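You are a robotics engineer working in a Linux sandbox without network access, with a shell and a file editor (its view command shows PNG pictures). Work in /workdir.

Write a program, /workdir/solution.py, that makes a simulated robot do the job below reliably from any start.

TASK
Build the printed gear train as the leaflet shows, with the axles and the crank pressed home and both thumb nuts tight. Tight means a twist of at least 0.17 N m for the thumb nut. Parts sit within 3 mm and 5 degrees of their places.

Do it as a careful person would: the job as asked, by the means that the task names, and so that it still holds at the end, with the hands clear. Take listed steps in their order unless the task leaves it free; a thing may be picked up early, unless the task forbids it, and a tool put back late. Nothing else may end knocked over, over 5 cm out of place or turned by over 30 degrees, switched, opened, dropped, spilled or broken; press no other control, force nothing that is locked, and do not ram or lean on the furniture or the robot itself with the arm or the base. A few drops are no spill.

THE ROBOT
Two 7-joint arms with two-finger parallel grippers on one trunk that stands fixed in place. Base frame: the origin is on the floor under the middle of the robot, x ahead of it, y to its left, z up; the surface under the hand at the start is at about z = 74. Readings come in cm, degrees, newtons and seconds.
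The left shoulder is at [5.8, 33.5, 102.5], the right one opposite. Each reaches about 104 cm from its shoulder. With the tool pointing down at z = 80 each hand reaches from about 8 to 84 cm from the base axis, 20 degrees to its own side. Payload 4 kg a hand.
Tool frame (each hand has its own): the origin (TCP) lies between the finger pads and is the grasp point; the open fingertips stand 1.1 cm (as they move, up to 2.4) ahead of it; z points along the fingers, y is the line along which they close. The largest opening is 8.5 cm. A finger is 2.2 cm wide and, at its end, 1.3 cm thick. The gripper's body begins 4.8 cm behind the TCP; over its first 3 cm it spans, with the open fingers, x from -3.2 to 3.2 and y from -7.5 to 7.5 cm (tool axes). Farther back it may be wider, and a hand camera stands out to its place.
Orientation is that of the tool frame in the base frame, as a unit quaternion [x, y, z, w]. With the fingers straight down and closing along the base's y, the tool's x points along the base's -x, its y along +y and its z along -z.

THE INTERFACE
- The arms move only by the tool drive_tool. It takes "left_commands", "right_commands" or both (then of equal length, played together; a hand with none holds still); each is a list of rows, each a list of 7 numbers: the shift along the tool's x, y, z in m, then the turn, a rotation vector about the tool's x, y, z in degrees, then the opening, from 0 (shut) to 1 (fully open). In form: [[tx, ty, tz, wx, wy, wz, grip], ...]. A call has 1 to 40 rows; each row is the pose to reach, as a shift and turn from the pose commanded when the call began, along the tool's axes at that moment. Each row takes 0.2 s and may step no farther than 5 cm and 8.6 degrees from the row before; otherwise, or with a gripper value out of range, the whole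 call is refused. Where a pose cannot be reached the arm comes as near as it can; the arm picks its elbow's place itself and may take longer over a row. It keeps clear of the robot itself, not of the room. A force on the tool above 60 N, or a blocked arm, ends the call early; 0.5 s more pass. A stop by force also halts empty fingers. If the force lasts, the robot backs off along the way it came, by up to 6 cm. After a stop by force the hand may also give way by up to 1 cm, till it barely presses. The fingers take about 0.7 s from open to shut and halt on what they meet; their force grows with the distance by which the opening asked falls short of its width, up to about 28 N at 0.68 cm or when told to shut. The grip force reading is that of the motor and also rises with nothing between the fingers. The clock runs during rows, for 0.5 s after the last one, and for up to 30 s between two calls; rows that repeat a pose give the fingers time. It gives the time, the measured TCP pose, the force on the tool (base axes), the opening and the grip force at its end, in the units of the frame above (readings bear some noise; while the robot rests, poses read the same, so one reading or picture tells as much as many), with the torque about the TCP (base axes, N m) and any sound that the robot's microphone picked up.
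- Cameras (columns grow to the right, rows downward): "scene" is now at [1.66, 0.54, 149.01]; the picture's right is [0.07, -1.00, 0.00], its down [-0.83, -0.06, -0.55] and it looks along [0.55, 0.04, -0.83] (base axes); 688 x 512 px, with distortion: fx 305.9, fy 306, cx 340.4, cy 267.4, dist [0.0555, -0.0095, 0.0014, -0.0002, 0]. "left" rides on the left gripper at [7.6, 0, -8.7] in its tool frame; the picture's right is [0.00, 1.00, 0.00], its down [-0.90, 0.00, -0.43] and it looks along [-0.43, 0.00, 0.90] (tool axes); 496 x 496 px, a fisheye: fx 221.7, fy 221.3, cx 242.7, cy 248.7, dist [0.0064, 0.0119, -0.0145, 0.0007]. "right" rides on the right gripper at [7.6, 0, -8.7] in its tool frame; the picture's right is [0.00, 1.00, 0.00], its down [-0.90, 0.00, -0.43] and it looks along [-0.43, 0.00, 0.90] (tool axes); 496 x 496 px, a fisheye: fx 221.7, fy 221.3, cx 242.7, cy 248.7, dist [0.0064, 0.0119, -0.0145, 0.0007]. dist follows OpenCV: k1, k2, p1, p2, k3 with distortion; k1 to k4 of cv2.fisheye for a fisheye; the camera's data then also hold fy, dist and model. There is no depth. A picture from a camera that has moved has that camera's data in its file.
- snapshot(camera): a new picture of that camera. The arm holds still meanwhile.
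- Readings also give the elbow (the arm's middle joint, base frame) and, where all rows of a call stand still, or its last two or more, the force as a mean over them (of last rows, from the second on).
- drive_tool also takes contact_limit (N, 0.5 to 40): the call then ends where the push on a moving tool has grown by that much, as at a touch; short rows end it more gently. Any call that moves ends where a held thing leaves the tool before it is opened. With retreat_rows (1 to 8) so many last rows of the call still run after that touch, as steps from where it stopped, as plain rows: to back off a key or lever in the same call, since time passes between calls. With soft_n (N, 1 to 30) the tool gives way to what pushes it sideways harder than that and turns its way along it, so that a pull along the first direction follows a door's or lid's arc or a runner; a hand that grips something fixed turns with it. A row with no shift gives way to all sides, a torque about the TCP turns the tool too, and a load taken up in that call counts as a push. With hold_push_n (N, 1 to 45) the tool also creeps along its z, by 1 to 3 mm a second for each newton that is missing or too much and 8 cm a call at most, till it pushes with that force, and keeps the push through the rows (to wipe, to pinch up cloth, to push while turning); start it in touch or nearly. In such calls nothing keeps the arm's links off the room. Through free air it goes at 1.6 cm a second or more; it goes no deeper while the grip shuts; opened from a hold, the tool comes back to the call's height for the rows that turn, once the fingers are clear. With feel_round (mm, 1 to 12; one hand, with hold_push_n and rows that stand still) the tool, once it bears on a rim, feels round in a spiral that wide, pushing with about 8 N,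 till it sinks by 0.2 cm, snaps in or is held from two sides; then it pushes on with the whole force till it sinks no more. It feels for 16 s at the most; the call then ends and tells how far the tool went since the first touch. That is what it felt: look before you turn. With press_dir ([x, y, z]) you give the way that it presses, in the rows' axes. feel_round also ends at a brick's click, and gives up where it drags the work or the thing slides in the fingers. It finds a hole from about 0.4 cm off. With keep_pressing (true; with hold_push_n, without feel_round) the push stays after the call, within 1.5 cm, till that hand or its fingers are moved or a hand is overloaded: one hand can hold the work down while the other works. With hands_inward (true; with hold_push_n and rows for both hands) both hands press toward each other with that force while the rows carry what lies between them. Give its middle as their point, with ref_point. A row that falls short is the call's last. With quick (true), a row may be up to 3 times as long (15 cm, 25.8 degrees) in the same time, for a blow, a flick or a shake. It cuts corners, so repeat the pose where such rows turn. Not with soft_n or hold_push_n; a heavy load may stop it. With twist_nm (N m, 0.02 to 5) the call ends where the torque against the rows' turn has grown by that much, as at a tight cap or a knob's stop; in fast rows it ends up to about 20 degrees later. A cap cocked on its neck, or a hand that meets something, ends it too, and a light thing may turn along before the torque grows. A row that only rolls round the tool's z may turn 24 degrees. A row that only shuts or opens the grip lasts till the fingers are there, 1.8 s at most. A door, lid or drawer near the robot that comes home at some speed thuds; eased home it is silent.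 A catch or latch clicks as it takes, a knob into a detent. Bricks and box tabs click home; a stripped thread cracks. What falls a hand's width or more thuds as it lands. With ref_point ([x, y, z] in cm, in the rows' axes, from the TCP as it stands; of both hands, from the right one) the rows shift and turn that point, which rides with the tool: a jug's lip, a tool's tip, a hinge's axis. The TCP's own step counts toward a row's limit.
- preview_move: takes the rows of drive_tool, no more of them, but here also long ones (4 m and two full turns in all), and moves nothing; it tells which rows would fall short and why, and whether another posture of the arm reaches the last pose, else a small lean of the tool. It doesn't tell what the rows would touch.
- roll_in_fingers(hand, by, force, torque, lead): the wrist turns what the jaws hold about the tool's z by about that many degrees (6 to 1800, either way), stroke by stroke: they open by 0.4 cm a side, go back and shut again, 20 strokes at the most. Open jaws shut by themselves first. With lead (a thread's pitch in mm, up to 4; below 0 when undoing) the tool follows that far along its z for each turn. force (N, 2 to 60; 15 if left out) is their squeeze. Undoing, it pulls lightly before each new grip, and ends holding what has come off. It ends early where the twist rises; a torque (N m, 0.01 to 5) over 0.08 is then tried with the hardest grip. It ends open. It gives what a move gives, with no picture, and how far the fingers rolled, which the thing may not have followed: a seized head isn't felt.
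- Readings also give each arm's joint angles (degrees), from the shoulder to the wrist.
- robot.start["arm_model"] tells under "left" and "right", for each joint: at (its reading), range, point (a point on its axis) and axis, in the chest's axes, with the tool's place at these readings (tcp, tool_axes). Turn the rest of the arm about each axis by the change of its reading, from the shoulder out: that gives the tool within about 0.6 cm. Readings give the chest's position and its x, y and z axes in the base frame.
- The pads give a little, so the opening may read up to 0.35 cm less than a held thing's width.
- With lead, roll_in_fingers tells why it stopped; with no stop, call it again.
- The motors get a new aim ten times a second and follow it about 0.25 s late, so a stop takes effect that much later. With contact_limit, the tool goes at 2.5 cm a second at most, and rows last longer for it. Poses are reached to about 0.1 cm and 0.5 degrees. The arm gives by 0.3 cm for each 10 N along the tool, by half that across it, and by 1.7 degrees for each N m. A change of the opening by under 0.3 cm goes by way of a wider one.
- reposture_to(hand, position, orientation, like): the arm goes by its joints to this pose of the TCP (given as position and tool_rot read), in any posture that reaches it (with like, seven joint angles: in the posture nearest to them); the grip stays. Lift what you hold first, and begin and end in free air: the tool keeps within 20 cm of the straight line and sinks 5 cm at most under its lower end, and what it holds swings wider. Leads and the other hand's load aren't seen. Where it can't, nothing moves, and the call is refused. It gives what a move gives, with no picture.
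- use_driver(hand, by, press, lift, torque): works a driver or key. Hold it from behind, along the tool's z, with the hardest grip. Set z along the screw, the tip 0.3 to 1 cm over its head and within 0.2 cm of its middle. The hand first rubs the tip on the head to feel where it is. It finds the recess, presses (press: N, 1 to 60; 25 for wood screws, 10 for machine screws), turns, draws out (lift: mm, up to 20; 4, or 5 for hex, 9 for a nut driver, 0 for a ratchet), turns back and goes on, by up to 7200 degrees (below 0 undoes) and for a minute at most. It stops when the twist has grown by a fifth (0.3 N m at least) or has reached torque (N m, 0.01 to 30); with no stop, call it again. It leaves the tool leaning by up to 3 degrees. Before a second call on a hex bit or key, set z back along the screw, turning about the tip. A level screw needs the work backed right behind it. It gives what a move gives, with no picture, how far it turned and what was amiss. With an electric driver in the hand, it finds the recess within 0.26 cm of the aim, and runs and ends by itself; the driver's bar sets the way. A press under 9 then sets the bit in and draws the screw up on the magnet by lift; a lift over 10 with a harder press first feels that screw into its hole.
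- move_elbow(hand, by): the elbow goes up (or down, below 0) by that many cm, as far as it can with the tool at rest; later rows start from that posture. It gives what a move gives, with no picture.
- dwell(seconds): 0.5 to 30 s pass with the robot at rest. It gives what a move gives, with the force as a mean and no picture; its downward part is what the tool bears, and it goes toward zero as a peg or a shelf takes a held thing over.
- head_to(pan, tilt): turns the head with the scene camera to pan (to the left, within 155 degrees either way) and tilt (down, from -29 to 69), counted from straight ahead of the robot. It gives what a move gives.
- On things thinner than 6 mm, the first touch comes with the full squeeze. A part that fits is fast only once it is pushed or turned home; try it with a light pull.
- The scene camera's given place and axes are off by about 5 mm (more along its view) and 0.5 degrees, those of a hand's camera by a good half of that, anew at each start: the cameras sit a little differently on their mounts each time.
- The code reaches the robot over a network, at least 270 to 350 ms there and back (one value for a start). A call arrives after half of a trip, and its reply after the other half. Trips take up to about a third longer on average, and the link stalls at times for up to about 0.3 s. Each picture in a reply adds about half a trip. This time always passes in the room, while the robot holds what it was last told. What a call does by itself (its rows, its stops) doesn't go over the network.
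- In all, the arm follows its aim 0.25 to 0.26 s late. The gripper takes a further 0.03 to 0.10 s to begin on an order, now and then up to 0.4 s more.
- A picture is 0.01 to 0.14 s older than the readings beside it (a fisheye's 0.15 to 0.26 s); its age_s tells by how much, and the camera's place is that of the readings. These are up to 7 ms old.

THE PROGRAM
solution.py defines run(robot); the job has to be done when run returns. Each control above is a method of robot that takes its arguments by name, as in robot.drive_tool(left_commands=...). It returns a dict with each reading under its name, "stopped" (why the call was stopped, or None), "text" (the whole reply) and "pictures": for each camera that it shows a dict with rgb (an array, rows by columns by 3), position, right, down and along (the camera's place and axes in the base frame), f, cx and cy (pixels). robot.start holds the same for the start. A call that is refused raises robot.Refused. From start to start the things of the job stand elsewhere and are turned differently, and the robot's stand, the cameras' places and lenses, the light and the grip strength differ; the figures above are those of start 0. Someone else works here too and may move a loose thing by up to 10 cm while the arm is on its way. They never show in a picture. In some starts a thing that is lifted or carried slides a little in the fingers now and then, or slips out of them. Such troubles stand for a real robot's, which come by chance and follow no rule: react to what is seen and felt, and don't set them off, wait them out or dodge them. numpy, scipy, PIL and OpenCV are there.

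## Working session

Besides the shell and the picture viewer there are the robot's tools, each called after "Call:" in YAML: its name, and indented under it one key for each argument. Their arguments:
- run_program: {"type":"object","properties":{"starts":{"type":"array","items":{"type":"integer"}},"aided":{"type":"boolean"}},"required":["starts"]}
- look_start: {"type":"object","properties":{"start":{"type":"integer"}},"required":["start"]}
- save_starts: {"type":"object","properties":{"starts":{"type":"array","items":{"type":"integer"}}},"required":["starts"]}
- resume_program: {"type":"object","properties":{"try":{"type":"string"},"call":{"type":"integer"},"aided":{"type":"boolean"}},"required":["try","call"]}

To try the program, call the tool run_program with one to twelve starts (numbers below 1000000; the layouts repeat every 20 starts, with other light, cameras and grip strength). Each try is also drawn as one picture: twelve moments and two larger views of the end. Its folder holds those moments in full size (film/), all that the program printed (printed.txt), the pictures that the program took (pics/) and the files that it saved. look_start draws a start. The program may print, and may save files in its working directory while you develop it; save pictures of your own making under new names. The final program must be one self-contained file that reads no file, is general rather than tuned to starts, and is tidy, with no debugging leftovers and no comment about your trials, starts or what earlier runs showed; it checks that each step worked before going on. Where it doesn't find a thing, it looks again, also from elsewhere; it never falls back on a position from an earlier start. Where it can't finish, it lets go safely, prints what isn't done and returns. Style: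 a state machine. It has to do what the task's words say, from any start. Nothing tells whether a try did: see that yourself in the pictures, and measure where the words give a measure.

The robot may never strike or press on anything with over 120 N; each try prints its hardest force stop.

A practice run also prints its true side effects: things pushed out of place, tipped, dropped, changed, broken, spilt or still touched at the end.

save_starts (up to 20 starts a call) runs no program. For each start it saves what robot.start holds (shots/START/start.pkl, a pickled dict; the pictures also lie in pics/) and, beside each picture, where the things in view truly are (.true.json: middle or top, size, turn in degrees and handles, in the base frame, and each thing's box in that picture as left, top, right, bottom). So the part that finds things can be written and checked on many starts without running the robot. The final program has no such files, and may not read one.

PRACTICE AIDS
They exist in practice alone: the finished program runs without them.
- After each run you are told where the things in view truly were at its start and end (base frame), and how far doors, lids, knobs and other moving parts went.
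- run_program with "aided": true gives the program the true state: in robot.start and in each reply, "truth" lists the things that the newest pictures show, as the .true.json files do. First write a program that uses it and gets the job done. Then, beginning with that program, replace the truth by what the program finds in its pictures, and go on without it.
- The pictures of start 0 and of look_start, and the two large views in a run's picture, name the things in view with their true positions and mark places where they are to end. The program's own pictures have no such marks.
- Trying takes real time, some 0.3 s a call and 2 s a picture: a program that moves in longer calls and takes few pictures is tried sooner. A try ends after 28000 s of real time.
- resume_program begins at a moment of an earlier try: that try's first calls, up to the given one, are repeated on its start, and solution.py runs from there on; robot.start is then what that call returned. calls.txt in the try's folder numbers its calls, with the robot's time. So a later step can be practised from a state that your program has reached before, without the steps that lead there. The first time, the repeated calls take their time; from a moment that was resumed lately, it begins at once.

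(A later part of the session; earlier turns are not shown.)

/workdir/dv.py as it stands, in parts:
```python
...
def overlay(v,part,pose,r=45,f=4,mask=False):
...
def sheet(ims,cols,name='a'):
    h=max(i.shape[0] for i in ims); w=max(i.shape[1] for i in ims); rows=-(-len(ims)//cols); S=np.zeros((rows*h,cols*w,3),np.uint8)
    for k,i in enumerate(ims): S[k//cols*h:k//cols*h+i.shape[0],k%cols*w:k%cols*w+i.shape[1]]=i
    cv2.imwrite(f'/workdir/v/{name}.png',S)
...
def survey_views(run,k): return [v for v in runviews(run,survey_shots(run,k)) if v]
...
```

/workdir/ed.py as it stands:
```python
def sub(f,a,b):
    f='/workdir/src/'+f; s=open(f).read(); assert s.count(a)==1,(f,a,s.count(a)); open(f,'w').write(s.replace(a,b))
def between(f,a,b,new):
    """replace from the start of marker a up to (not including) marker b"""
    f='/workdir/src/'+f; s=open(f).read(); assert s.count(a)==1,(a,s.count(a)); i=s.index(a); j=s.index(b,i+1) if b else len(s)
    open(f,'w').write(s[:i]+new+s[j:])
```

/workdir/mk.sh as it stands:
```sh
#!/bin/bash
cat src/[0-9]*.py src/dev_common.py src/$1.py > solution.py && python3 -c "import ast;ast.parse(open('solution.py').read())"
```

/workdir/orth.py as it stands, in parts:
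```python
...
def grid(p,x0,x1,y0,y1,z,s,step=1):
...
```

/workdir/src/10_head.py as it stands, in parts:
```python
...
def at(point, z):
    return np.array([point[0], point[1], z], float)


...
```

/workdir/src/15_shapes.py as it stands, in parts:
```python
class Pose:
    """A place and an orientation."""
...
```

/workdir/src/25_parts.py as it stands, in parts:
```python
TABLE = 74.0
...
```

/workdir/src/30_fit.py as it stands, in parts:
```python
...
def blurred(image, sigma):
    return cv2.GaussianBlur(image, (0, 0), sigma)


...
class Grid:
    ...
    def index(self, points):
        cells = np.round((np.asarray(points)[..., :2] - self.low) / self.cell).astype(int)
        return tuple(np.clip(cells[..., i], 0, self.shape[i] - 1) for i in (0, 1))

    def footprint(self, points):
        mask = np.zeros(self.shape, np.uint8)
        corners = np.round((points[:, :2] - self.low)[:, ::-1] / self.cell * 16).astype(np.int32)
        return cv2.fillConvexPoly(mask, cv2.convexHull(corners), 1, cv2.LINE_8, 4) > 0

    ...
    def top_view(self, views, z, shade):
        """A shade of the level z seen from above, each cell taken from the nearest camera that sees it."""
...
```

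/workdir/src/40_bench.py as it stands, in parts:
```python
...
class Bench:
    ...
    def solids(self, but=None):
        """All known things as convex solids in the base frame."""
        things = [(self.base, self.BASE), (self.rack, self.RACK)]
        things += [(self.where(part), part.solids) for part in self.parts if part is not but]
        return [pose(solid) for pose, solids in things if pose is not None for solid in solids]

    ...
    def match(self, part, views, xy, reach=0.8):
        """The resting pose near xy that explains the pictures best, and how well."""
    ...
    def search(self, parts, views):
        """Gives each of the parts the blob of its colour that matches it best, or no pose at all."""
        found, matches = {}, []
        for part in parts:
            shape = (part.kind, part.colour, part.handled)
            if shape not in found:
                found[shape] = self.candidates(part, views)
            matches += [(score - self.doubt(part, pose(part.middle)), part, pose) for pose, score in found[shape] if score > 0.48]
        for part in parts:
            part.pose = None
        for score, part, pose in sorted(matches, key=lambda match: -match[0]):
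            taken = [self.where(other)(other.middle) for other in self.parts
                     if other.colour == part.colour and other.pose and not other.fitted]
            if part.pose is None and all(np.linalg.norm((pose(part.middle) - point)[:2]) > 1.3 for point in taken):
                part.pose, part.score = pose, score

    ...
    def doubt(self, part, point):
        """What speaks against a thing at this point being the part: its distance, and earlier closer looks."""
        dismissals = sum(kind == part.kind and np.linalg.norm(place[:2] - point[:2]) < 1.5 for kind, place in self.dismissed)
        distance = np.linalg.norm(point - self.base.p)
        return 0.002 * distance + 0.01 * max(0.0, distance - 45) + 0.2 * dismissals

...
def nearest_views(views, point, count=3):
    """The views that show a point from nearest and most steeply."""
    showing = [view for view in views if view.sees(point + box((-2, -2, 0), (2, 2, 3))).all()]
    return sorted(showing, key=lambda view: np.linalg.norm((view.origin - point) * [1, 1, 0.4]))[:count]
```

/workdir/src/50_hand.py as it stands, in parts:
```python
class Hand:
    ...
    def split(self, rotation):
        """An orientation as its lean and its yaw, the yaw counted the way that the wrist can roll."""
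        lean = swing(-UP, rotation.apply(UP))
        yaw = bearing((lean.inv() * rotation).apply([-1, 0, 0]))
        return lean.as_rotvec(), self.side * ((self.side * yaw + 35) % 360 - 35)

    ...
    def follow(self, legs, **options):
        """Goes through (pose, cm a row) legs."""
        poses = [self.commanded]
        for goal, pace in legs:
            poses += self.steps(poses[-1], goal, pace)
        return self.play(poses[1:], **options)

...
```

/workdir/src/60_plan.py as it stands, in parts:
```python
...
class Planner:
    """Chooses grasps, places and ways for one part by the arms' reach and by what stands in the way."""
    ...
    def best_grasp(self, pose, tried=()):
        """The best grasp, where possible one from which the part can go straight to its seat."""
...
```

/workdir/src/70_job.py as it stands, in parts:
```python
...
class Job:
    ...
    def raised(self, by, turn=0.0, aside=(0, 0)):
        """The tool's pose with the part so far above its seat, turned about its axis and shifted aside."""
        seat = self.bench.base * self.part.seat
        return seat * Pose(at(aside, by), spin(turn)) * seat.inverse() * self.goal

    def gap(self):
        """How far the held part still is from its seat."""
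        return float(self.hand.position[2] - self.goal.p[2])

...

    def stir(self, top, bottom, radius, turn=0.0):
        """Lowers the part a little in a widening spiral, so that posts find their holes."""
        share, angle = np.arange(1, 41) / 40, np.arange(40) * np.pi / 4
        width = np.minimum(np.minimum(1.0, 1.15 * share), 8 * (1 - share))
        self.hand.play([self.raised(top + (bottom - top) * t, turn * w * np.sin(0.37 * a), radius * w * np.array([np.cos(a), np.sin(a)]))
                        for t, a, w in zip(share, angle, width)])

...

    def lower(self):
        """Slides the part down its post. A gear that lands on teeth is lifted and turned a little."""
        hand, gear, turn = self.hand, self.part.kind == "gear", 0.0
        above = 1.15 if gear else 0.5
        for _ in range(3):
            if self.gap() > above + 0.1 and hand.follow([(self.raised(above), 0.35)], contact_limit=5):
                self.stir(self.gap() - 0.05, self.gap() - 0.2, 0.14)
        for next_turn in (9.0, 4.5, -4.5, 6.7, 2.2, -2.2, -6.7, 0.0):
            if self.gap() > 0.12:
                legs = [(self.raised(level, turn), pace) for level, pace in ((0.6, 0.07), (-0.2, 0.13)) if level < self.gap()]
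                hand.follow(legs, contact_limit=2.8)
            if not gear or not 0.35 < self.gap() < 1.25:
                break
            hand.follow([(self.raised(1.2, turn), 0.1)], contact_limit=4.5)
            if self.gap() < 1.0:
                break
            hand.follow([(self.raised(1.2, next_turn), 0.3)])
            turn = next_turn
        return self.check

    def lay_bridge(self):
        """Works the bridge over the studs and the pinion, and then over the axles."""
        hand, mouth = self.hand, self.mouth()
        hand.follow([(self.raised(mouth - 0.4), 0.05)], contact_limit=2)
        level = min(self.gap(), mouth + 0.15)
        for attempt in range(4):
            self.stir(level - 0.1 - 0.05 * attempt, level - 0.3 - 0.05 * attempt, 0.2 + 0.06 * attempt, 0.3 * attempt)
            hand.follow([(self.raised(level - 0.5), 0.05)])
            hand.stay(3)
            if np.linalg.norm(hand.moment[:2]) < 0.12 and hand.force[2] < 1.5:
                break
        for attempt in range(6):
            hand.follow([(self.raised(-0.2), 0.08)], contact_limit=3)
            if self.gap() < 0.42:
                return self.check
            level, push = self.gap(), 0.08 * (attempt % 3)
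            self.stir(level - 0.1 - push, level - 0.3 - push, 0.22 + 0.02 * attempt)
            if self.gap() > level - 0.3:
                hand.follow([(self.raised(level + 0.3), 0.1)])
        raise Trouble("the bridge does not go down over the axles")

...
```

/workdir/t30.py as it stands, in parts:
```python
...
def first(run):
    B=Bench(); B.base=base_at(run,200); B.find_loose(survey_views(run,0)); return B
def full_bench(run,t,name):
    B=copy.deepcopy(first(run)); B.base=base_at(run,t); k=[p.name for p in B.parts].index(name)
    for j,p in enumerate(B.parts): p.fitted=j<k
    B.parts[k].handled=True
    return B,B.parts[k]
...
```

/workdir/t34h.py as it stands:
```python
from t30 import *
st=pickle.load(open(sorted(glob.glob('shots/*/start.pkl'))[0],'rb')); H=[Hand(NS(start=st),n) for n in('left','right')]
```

```bash
cd /workdir && cat > e1.py <<'E'
from ed import *
sub('70_job.py','''    def stir(self, top,''','''    def slide(self, stages, limit, turn=0.0):
        """Moves the part along its post through (level, cm a row) stages, giving way to the post's sideways push.

        Returns why it stopped, or None."""
        hand = self.hand
        self.goal = Pose(at(hand.position + 0.02 * hand.force, self.goal.p[2]), self.goal.r)
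        return hand.follow([(self.raised(level, turn), pace) for level, pace in stages], contact_limit=limit)

    def stir(self, top,''')
between('70_job.py','    def lower(self):','    def lay_bridge','''    def lower(self):
        """Slides the part down its post. A gear that lands on teeth is lifted and turned a little."""
        gear, turn = self.part.kind == "gear", 0.0
        above = 1.15 if gear else 0.5
        for _ in range(3):
            if self.gap() > above + 0.1 and self.slide([(above, 0.35)], 5):
                self.stir(self.gap() - 0.05, self.gap() - 0.2, 0.14)
        for next_turn in (9.0, 4.5, -4.5, 6.7, 2.2, -2.2, -6.7, 0.0):
            if self.gap() > 0.12:
                self.slide([stage for stage in ((0.6, 0.07), (-0.2, 0.13)) if stage[0] < self.gap()], 2.8, turn)
            if not gear or not 0.35 < self.gap() < 1.5:
                break
            if all(self.slide([(1.25, 0.1)], 4.5, turn) for _ in range(2)) and self.gap() < 1.0:
                break
            self.hand.follow([(self.raised(1.25, next_turn), 0.3)])
            turn = next_turn
        return self.check

''')
E
python3 e1.py; cat st.py | head -40; python3 st.py 022 | head -60
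```

```text
import sys,glob,re,collections
run=sys.argv[1]; R=collections.defaultdict(list)
for d in sorted(glob.glob(f'runs/{run}_*')):
    L=open(d+'/log.txt').read().split('\n'); blocks=[]
    for l in L:
        m=re.match(r'\s*([\d.]+) == (\w+) ?(.*)',l)
        if m: blocks.append([float(m[1]),m[2],m[3],[]])
        elif blocks: blocks[-1][3].append(l)
    s=d.split('start')[1]
    for b,n in zip(blocks,blocks[1:]):
        calls=[l for l in b[3] if re.search(r' [lr] \d+ ',l)]; dur=n[0]-b[0]
        gap=[l.split()[-1] for l in b[3] if 'GAP' in l]
        if b[1]=='lower': R['lower '+('gear' if 'gear' in b[2] else 'other')].append(f"{len(calls)}{'s'*sum(' 40 ' in c for c in calls)}" + (f"({s}:{gap[0]})" if gap and float(gap[0])>.35 else ''))
        if b[1]=='enter': R['enter '+re.sub(r'(yellow|green|blue|purple|output|thumb) | \d','',b[2])].append(f"{dur:.0f}"+('f' if any('feel' in c for c in calls) else ''))
        if b[1] in('lay_bridge','press','screw','tighten','set_down'): R[b[1]].append(f"{dur:.0f}")
        if b[1]=='inspect': R['inspect'].append(f"{s}:{b[2].replace(' ','')}")
for k,v in sorted(R.items()): print(k,' '.join(v))
enter axle 12f 6f 7f 6f 6f 12f 11f 6f 6f 7f 6f 13f 12f 12f 7f 6f 12f 6f 6f 13f 6f 7f 5f 14f 14f 6f 6f 6f 6f 14f 6f 7f 6f 6f 6f 6f 6f 7f 6f 7f 13f 7f 6f 13f 7f 13f 12f 13f 7f 6f 6f 7f 12f 6f 6f 13f 6f 7f 6f 13f
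enter crank 6f 5f 7f 6f 7f 6f 5f 5f 7f 7f 5f
enter gear 3 3 3 9f 3 3 3 3 3 14f 3 3 13f 3 3 3 3 7f 3 3 11f 3 8f 3 11f 3 3 16f 3 3 3 8f 3 14f 3 8f 23f 3 3 3 8f 3 9f 3 7f 3 14f 3 3 24f 24f 3 3 15f
enter nut 7f 6f 6f 9f 6f 6f 21f 3 6f 7f 21f 21f 6f 3 8f 6f 6f 7f 20f 14f 8f 4 4
enter pillar 3 12f 11f 3 11f 3 12f 3 3 3 11f 3 3 3 15f 3 12f 3 10f 3 3 3 3 3
enter pinion 9f 25f 3 9f 9f 3 3 15f 20f 14f 15f 10f
enter spacer 9f 3 15f 3 10f 14f 22f 15f 9f 3 3 17f 14f 14f 20f 9f 10f 13f 3 14f 10f 15f 3 3 10f 3 3 15f 15f 16f 9f 16f 10f 3 14f 3
inspect 120:pinion 122:pinion 122:yellowgear 122:yellowgear 123:pinion 123:greengear 125:pinion 125:outputgear 125:thumbnut2 126:pinion 126:yellowgear 126:pillar1 126:pillar2 126:thumbnut2 127:yellowgear 127:greengear 127:outputgear 129:pinion 129:pillar1 129:thumbnut2 129:thumbnut2 129:thumbnut2 129:thumbnut2 129:thumbnut2 129:thumbnut2 129:thumbnut2 129:thumbnut2 129:thumbnut2 129:thumbnut2 131:pinion 131:outputgear 131:thumbnut1 131:thumbnut1 131:thumbnut1 131:thumbnut1 131:thumbnut1 131:thumbnut2 131:thumbnut2 131:thumbnut2 131:thumbnut2 131:thumbnut2 132:pinion 135:pinion 136:greenspacer 136:pinion 136:greengear 138:pinion
lay_bridge 21 73 21 31 21 31 21 70 21 21 35 88
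lower gear 2 2s 2 0 5ssss(122:1.27) 25sssss(122:1.19) 2 8 2 1 2 2ss 1 2 5 2 2 2(125:0.74) 2s 2 2 2 0 2 2(127:1.0) 2 5 4 2 2s 2 0 8 0 2 2(131:0.99) 0 2 2 5 0 5sssss 2s 2 4 2ss 25(136:1.33) 14 5 1 1 2 5 0
lower other 0 2 0 0 2 0 2 0 0 0 0 2 0 0 0 2 0 4s 2 2 0 0 0 2 0 0 0 0 2 3sss 0 0 0 2ss 0 2 2 0 0 2 4s 2 0 2 2 0 0 4s 0 2 2 0 0 2 0 0 0 0 0 2s 0 0 0 0 2 4s 2 0 2 0 2 2
press 14 14 13
screw 194 178 200 177 187 177 194 176 197 219 193 176 200 190 18 176 193 177 188 174 197 234 195 176
set_down 21 14 16 22 13 15 12 13 14 15 13
tighten 13 14 13 12 13 12 14 12 30 13 13 13 13 13 12 13 13 12 12 15 26 13 13
```

```bash
cd /workdir && cat > t39.py <<'E'
from t34h import *
run='022_start131'; ims=[]
B,p=full_bench(run,1000,'thumb nut 1'); p.handled=False
for k in (0,2):
    V=survey_views(run,k)
    for xy in ((41.9,-29.35),(19.87,-11.25)):
        pt=at(xy,74.6); S=nearest_views(V,pt,3)
        if not S: continue
        pose,o=B.match(p,S,pt); print(k,xy,pose(p.middle),round(pose.tilt),o)
        for v in S: ims+=[overlay(v,p,pose,25,4),overlay(v,p,pose,25,4,True)]
    lit=(B.grid.top_view(V,TABLE,brightness)>0.5).astype(np.float32); m=blurred(lit,7)>0.33
    cv2.imwrite(f'v/m{k}.png',(np.hstack([lit,m])*255).astype(np.uint8)[::-1,::-1])
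sheet(ims,6); a=cv2.imread('v/a.png'); b=np.vstack([cv2.imread('v/m0.png'),cv2.imread('v/m2.png')]); sheet([a,b],1)
E
python3 t39.py
```

```text
0 (41.9, -29.35) [ 41.91 -29.34  74.6 ] 0 0.9216633961923187
0 (19.87, -11.25) [ 18.23 -11.49  74.6 ] 0 0.4999754964714918
2 (41.9, -29.35) [ 41.91 -29.39  74.6 ] 0 0.9157939979651157
2 (19.87, -11.25) [ 18.99 -11.31  74.6 ] 0 0.45652173913043476
```

View /workdir/v/a.png

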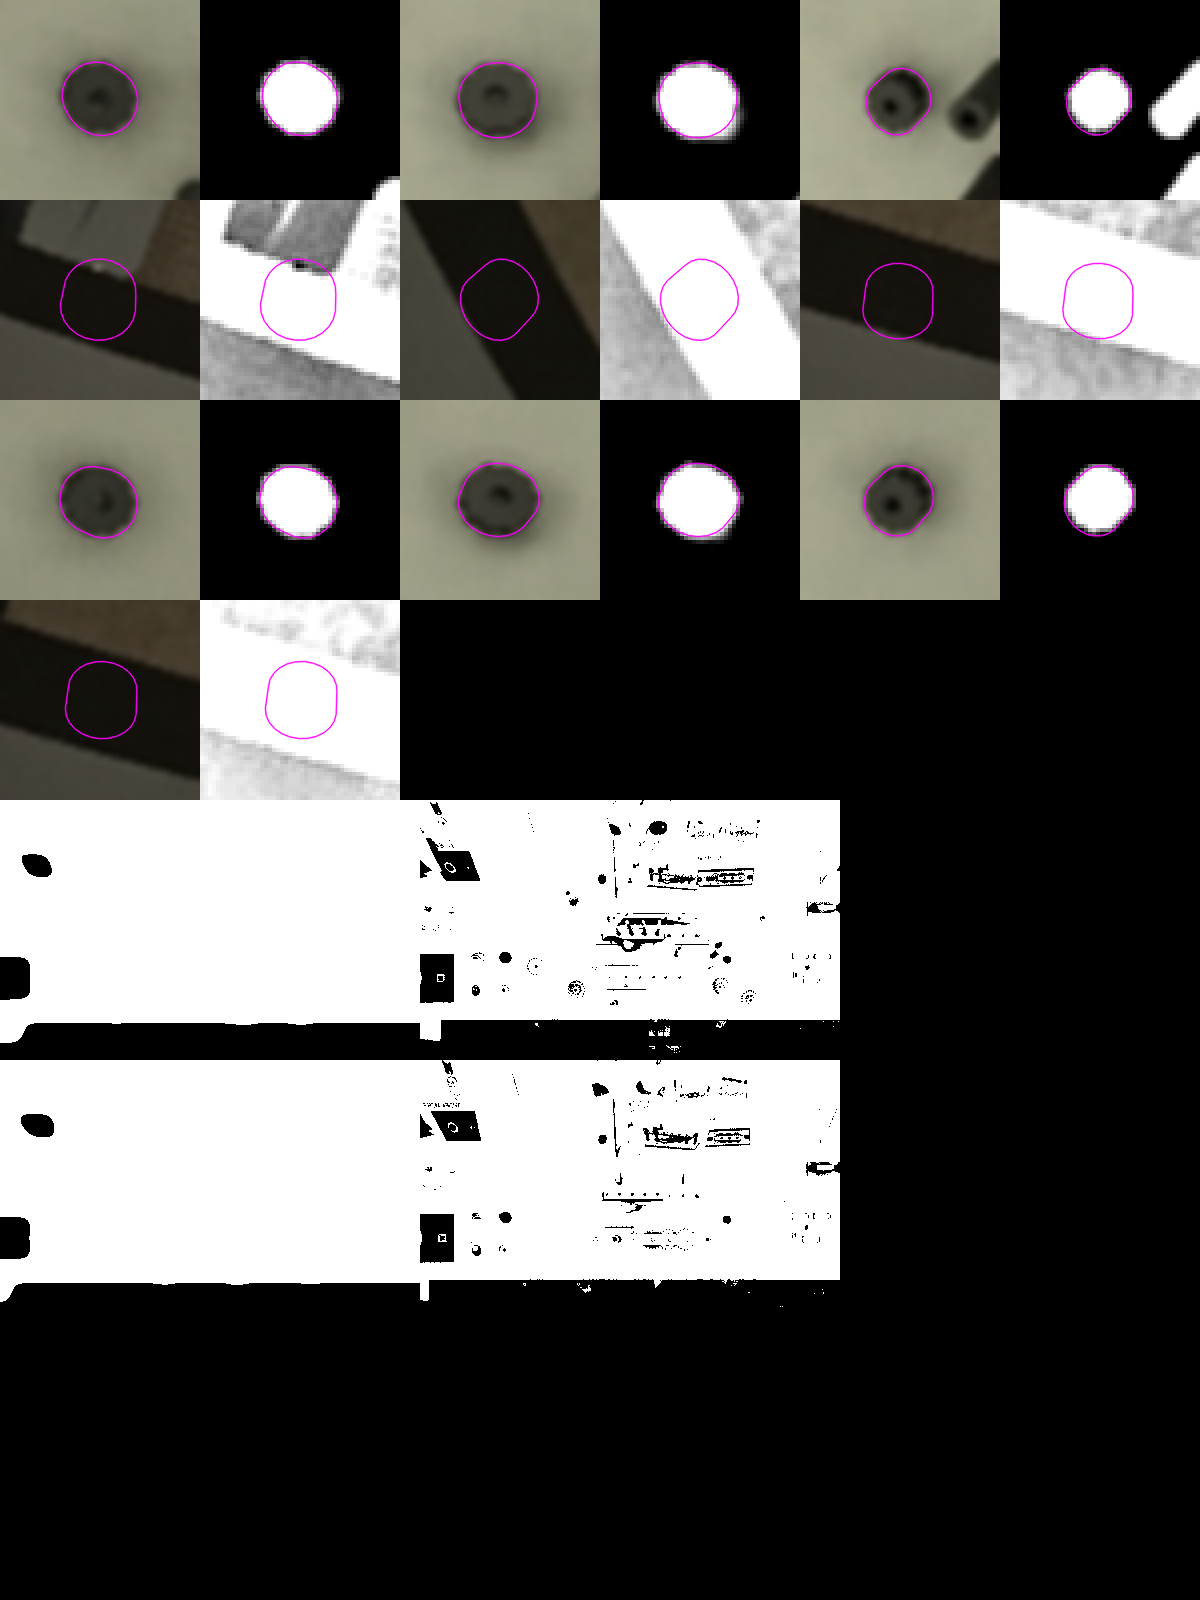

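```bash
cd /workdir && cat > e1.py <<'E'
from ed import *
sub('40_bench.py','''        found, matches = {}, []
''','''        found, matches = {}, []
        table = blurred((self.grid.top_view(views, TABLE, brightness) > 0.5).astype(np.float32), 7) > 0.3
''')
sub('40_bench.py','''            matches += [(score - self.doubt(part, pose(part.middle)), part, pose) for pose, score in found[shape] if score > 0.48]
''','''            matches += [(score - self.doubt(part, pose(part.middle)), part, pose) for pose, score in found[shape]
                        if score > 0.48 and table[self.grid.index(pose(part.middle))]]
''')
E
python3 e1.py; cat > t40.py <<'E'
from t34h import *
import re
for d in sorted(glob.glob('runs/02[12]_*'),key=lambda d:int(d.split('start')[1])%20):
    run=d.split('/')[1]; B=first(run); V=survey_views(run,0)
    m=blurred((B.grid.top_view(V, TABLE, brightness) > 0.5).astype(np.float32), 7)
    loose=[p for p in B.parts if p.kind!='axle']
    out=[]
    for k,p in enumerate(B.parts):
        if p.kind=='axle' or p.pose is None: continue
        C=copy.copy(B); C.parts=copy.deepcopy(B.parts); C.base=B.base
        for j,q in enumerate(C.parts): q.fitted=j<k
        g=Planner(C,H,C.parts[k]).best_grasp(p.pose)
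        if g is None or not g.direct or g.cost>6: out.append((p.name,p.pose(p.middle).round().tolist(),round(p.pose.tilt),g and round(g.cost,1)))
    print(run,'missing',[p.name for p in loose if p.pose is None],'table',round(min(m[B.grid.index(p.pose.p)] for p in loose if p.pose),2),round(float(m[B.grid.footprint(np.vstack(B.solids()[:2]))].min()),2),out,flush=True)
E
timeout 570 python3 t40.py
```

```text
022_start120 missing [] table 0.67 0.92 []
021_start100 missing [] table 0.7 0.9 []
021_start101 missing [] table 0.72 0.89 [('purple spacer', [68.0, -14.0, 75.0], 0, np.float64(11.7)), ('pinion', [30.0, 33.0, 77.0], 0, np.float64(9.7))]
022_start122 missing [] table 0.73 0.91 []
022_start123 missing [] table 0.59 0.9 [('crank', [47.0, -27.0, 75.0], 0, np.float64(10.5))]
021_start104 missing [] table 0.54 0.81 [('pillar 1', [54.0, -10.0, 75.0], 90, np.float64(13.2))]
022_start125 missing [] table 0.71 0.93 []
022_start126 missing [] table 0.65 0.95 [('pillar 1', [75.0, -4.0, 76.0], 0, np.float64(10.9))]
021_start106 missing [] table 0.69 0.91 [('pillar 1', [75.0, -4.0, 76.0], 0, np.float64(11.1))]
022_start127 missing [] table 0.67 0.96 [('thumb nut 1', [71.0, -3.0, 75.0], 0, np.float64(9.7))]
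021_start108 missing [] table 0.66 0.94 [('crank', [55.0, 4.0, 75.0], 28, np.float64(12.7))]
022_start129 missing [] table 0.76 0.84 [('crank', [48.0, -4.0, 75.0], 0, np.float64(6.9))]
021_start110 missing [] table 0.74 0.92 [('green gear', [26.0, 30.0, 75.0], 0, np.float64(10.7)), ('thumb nut 1', [31.0, 40.0, 75.0], 0, np.float64(9.7))]
```

```bash
cd /workdir && ./mk.sh dev_run && cp -r src bak/src_023 && python3 -c "import solution"
```

```text
(no output)
```

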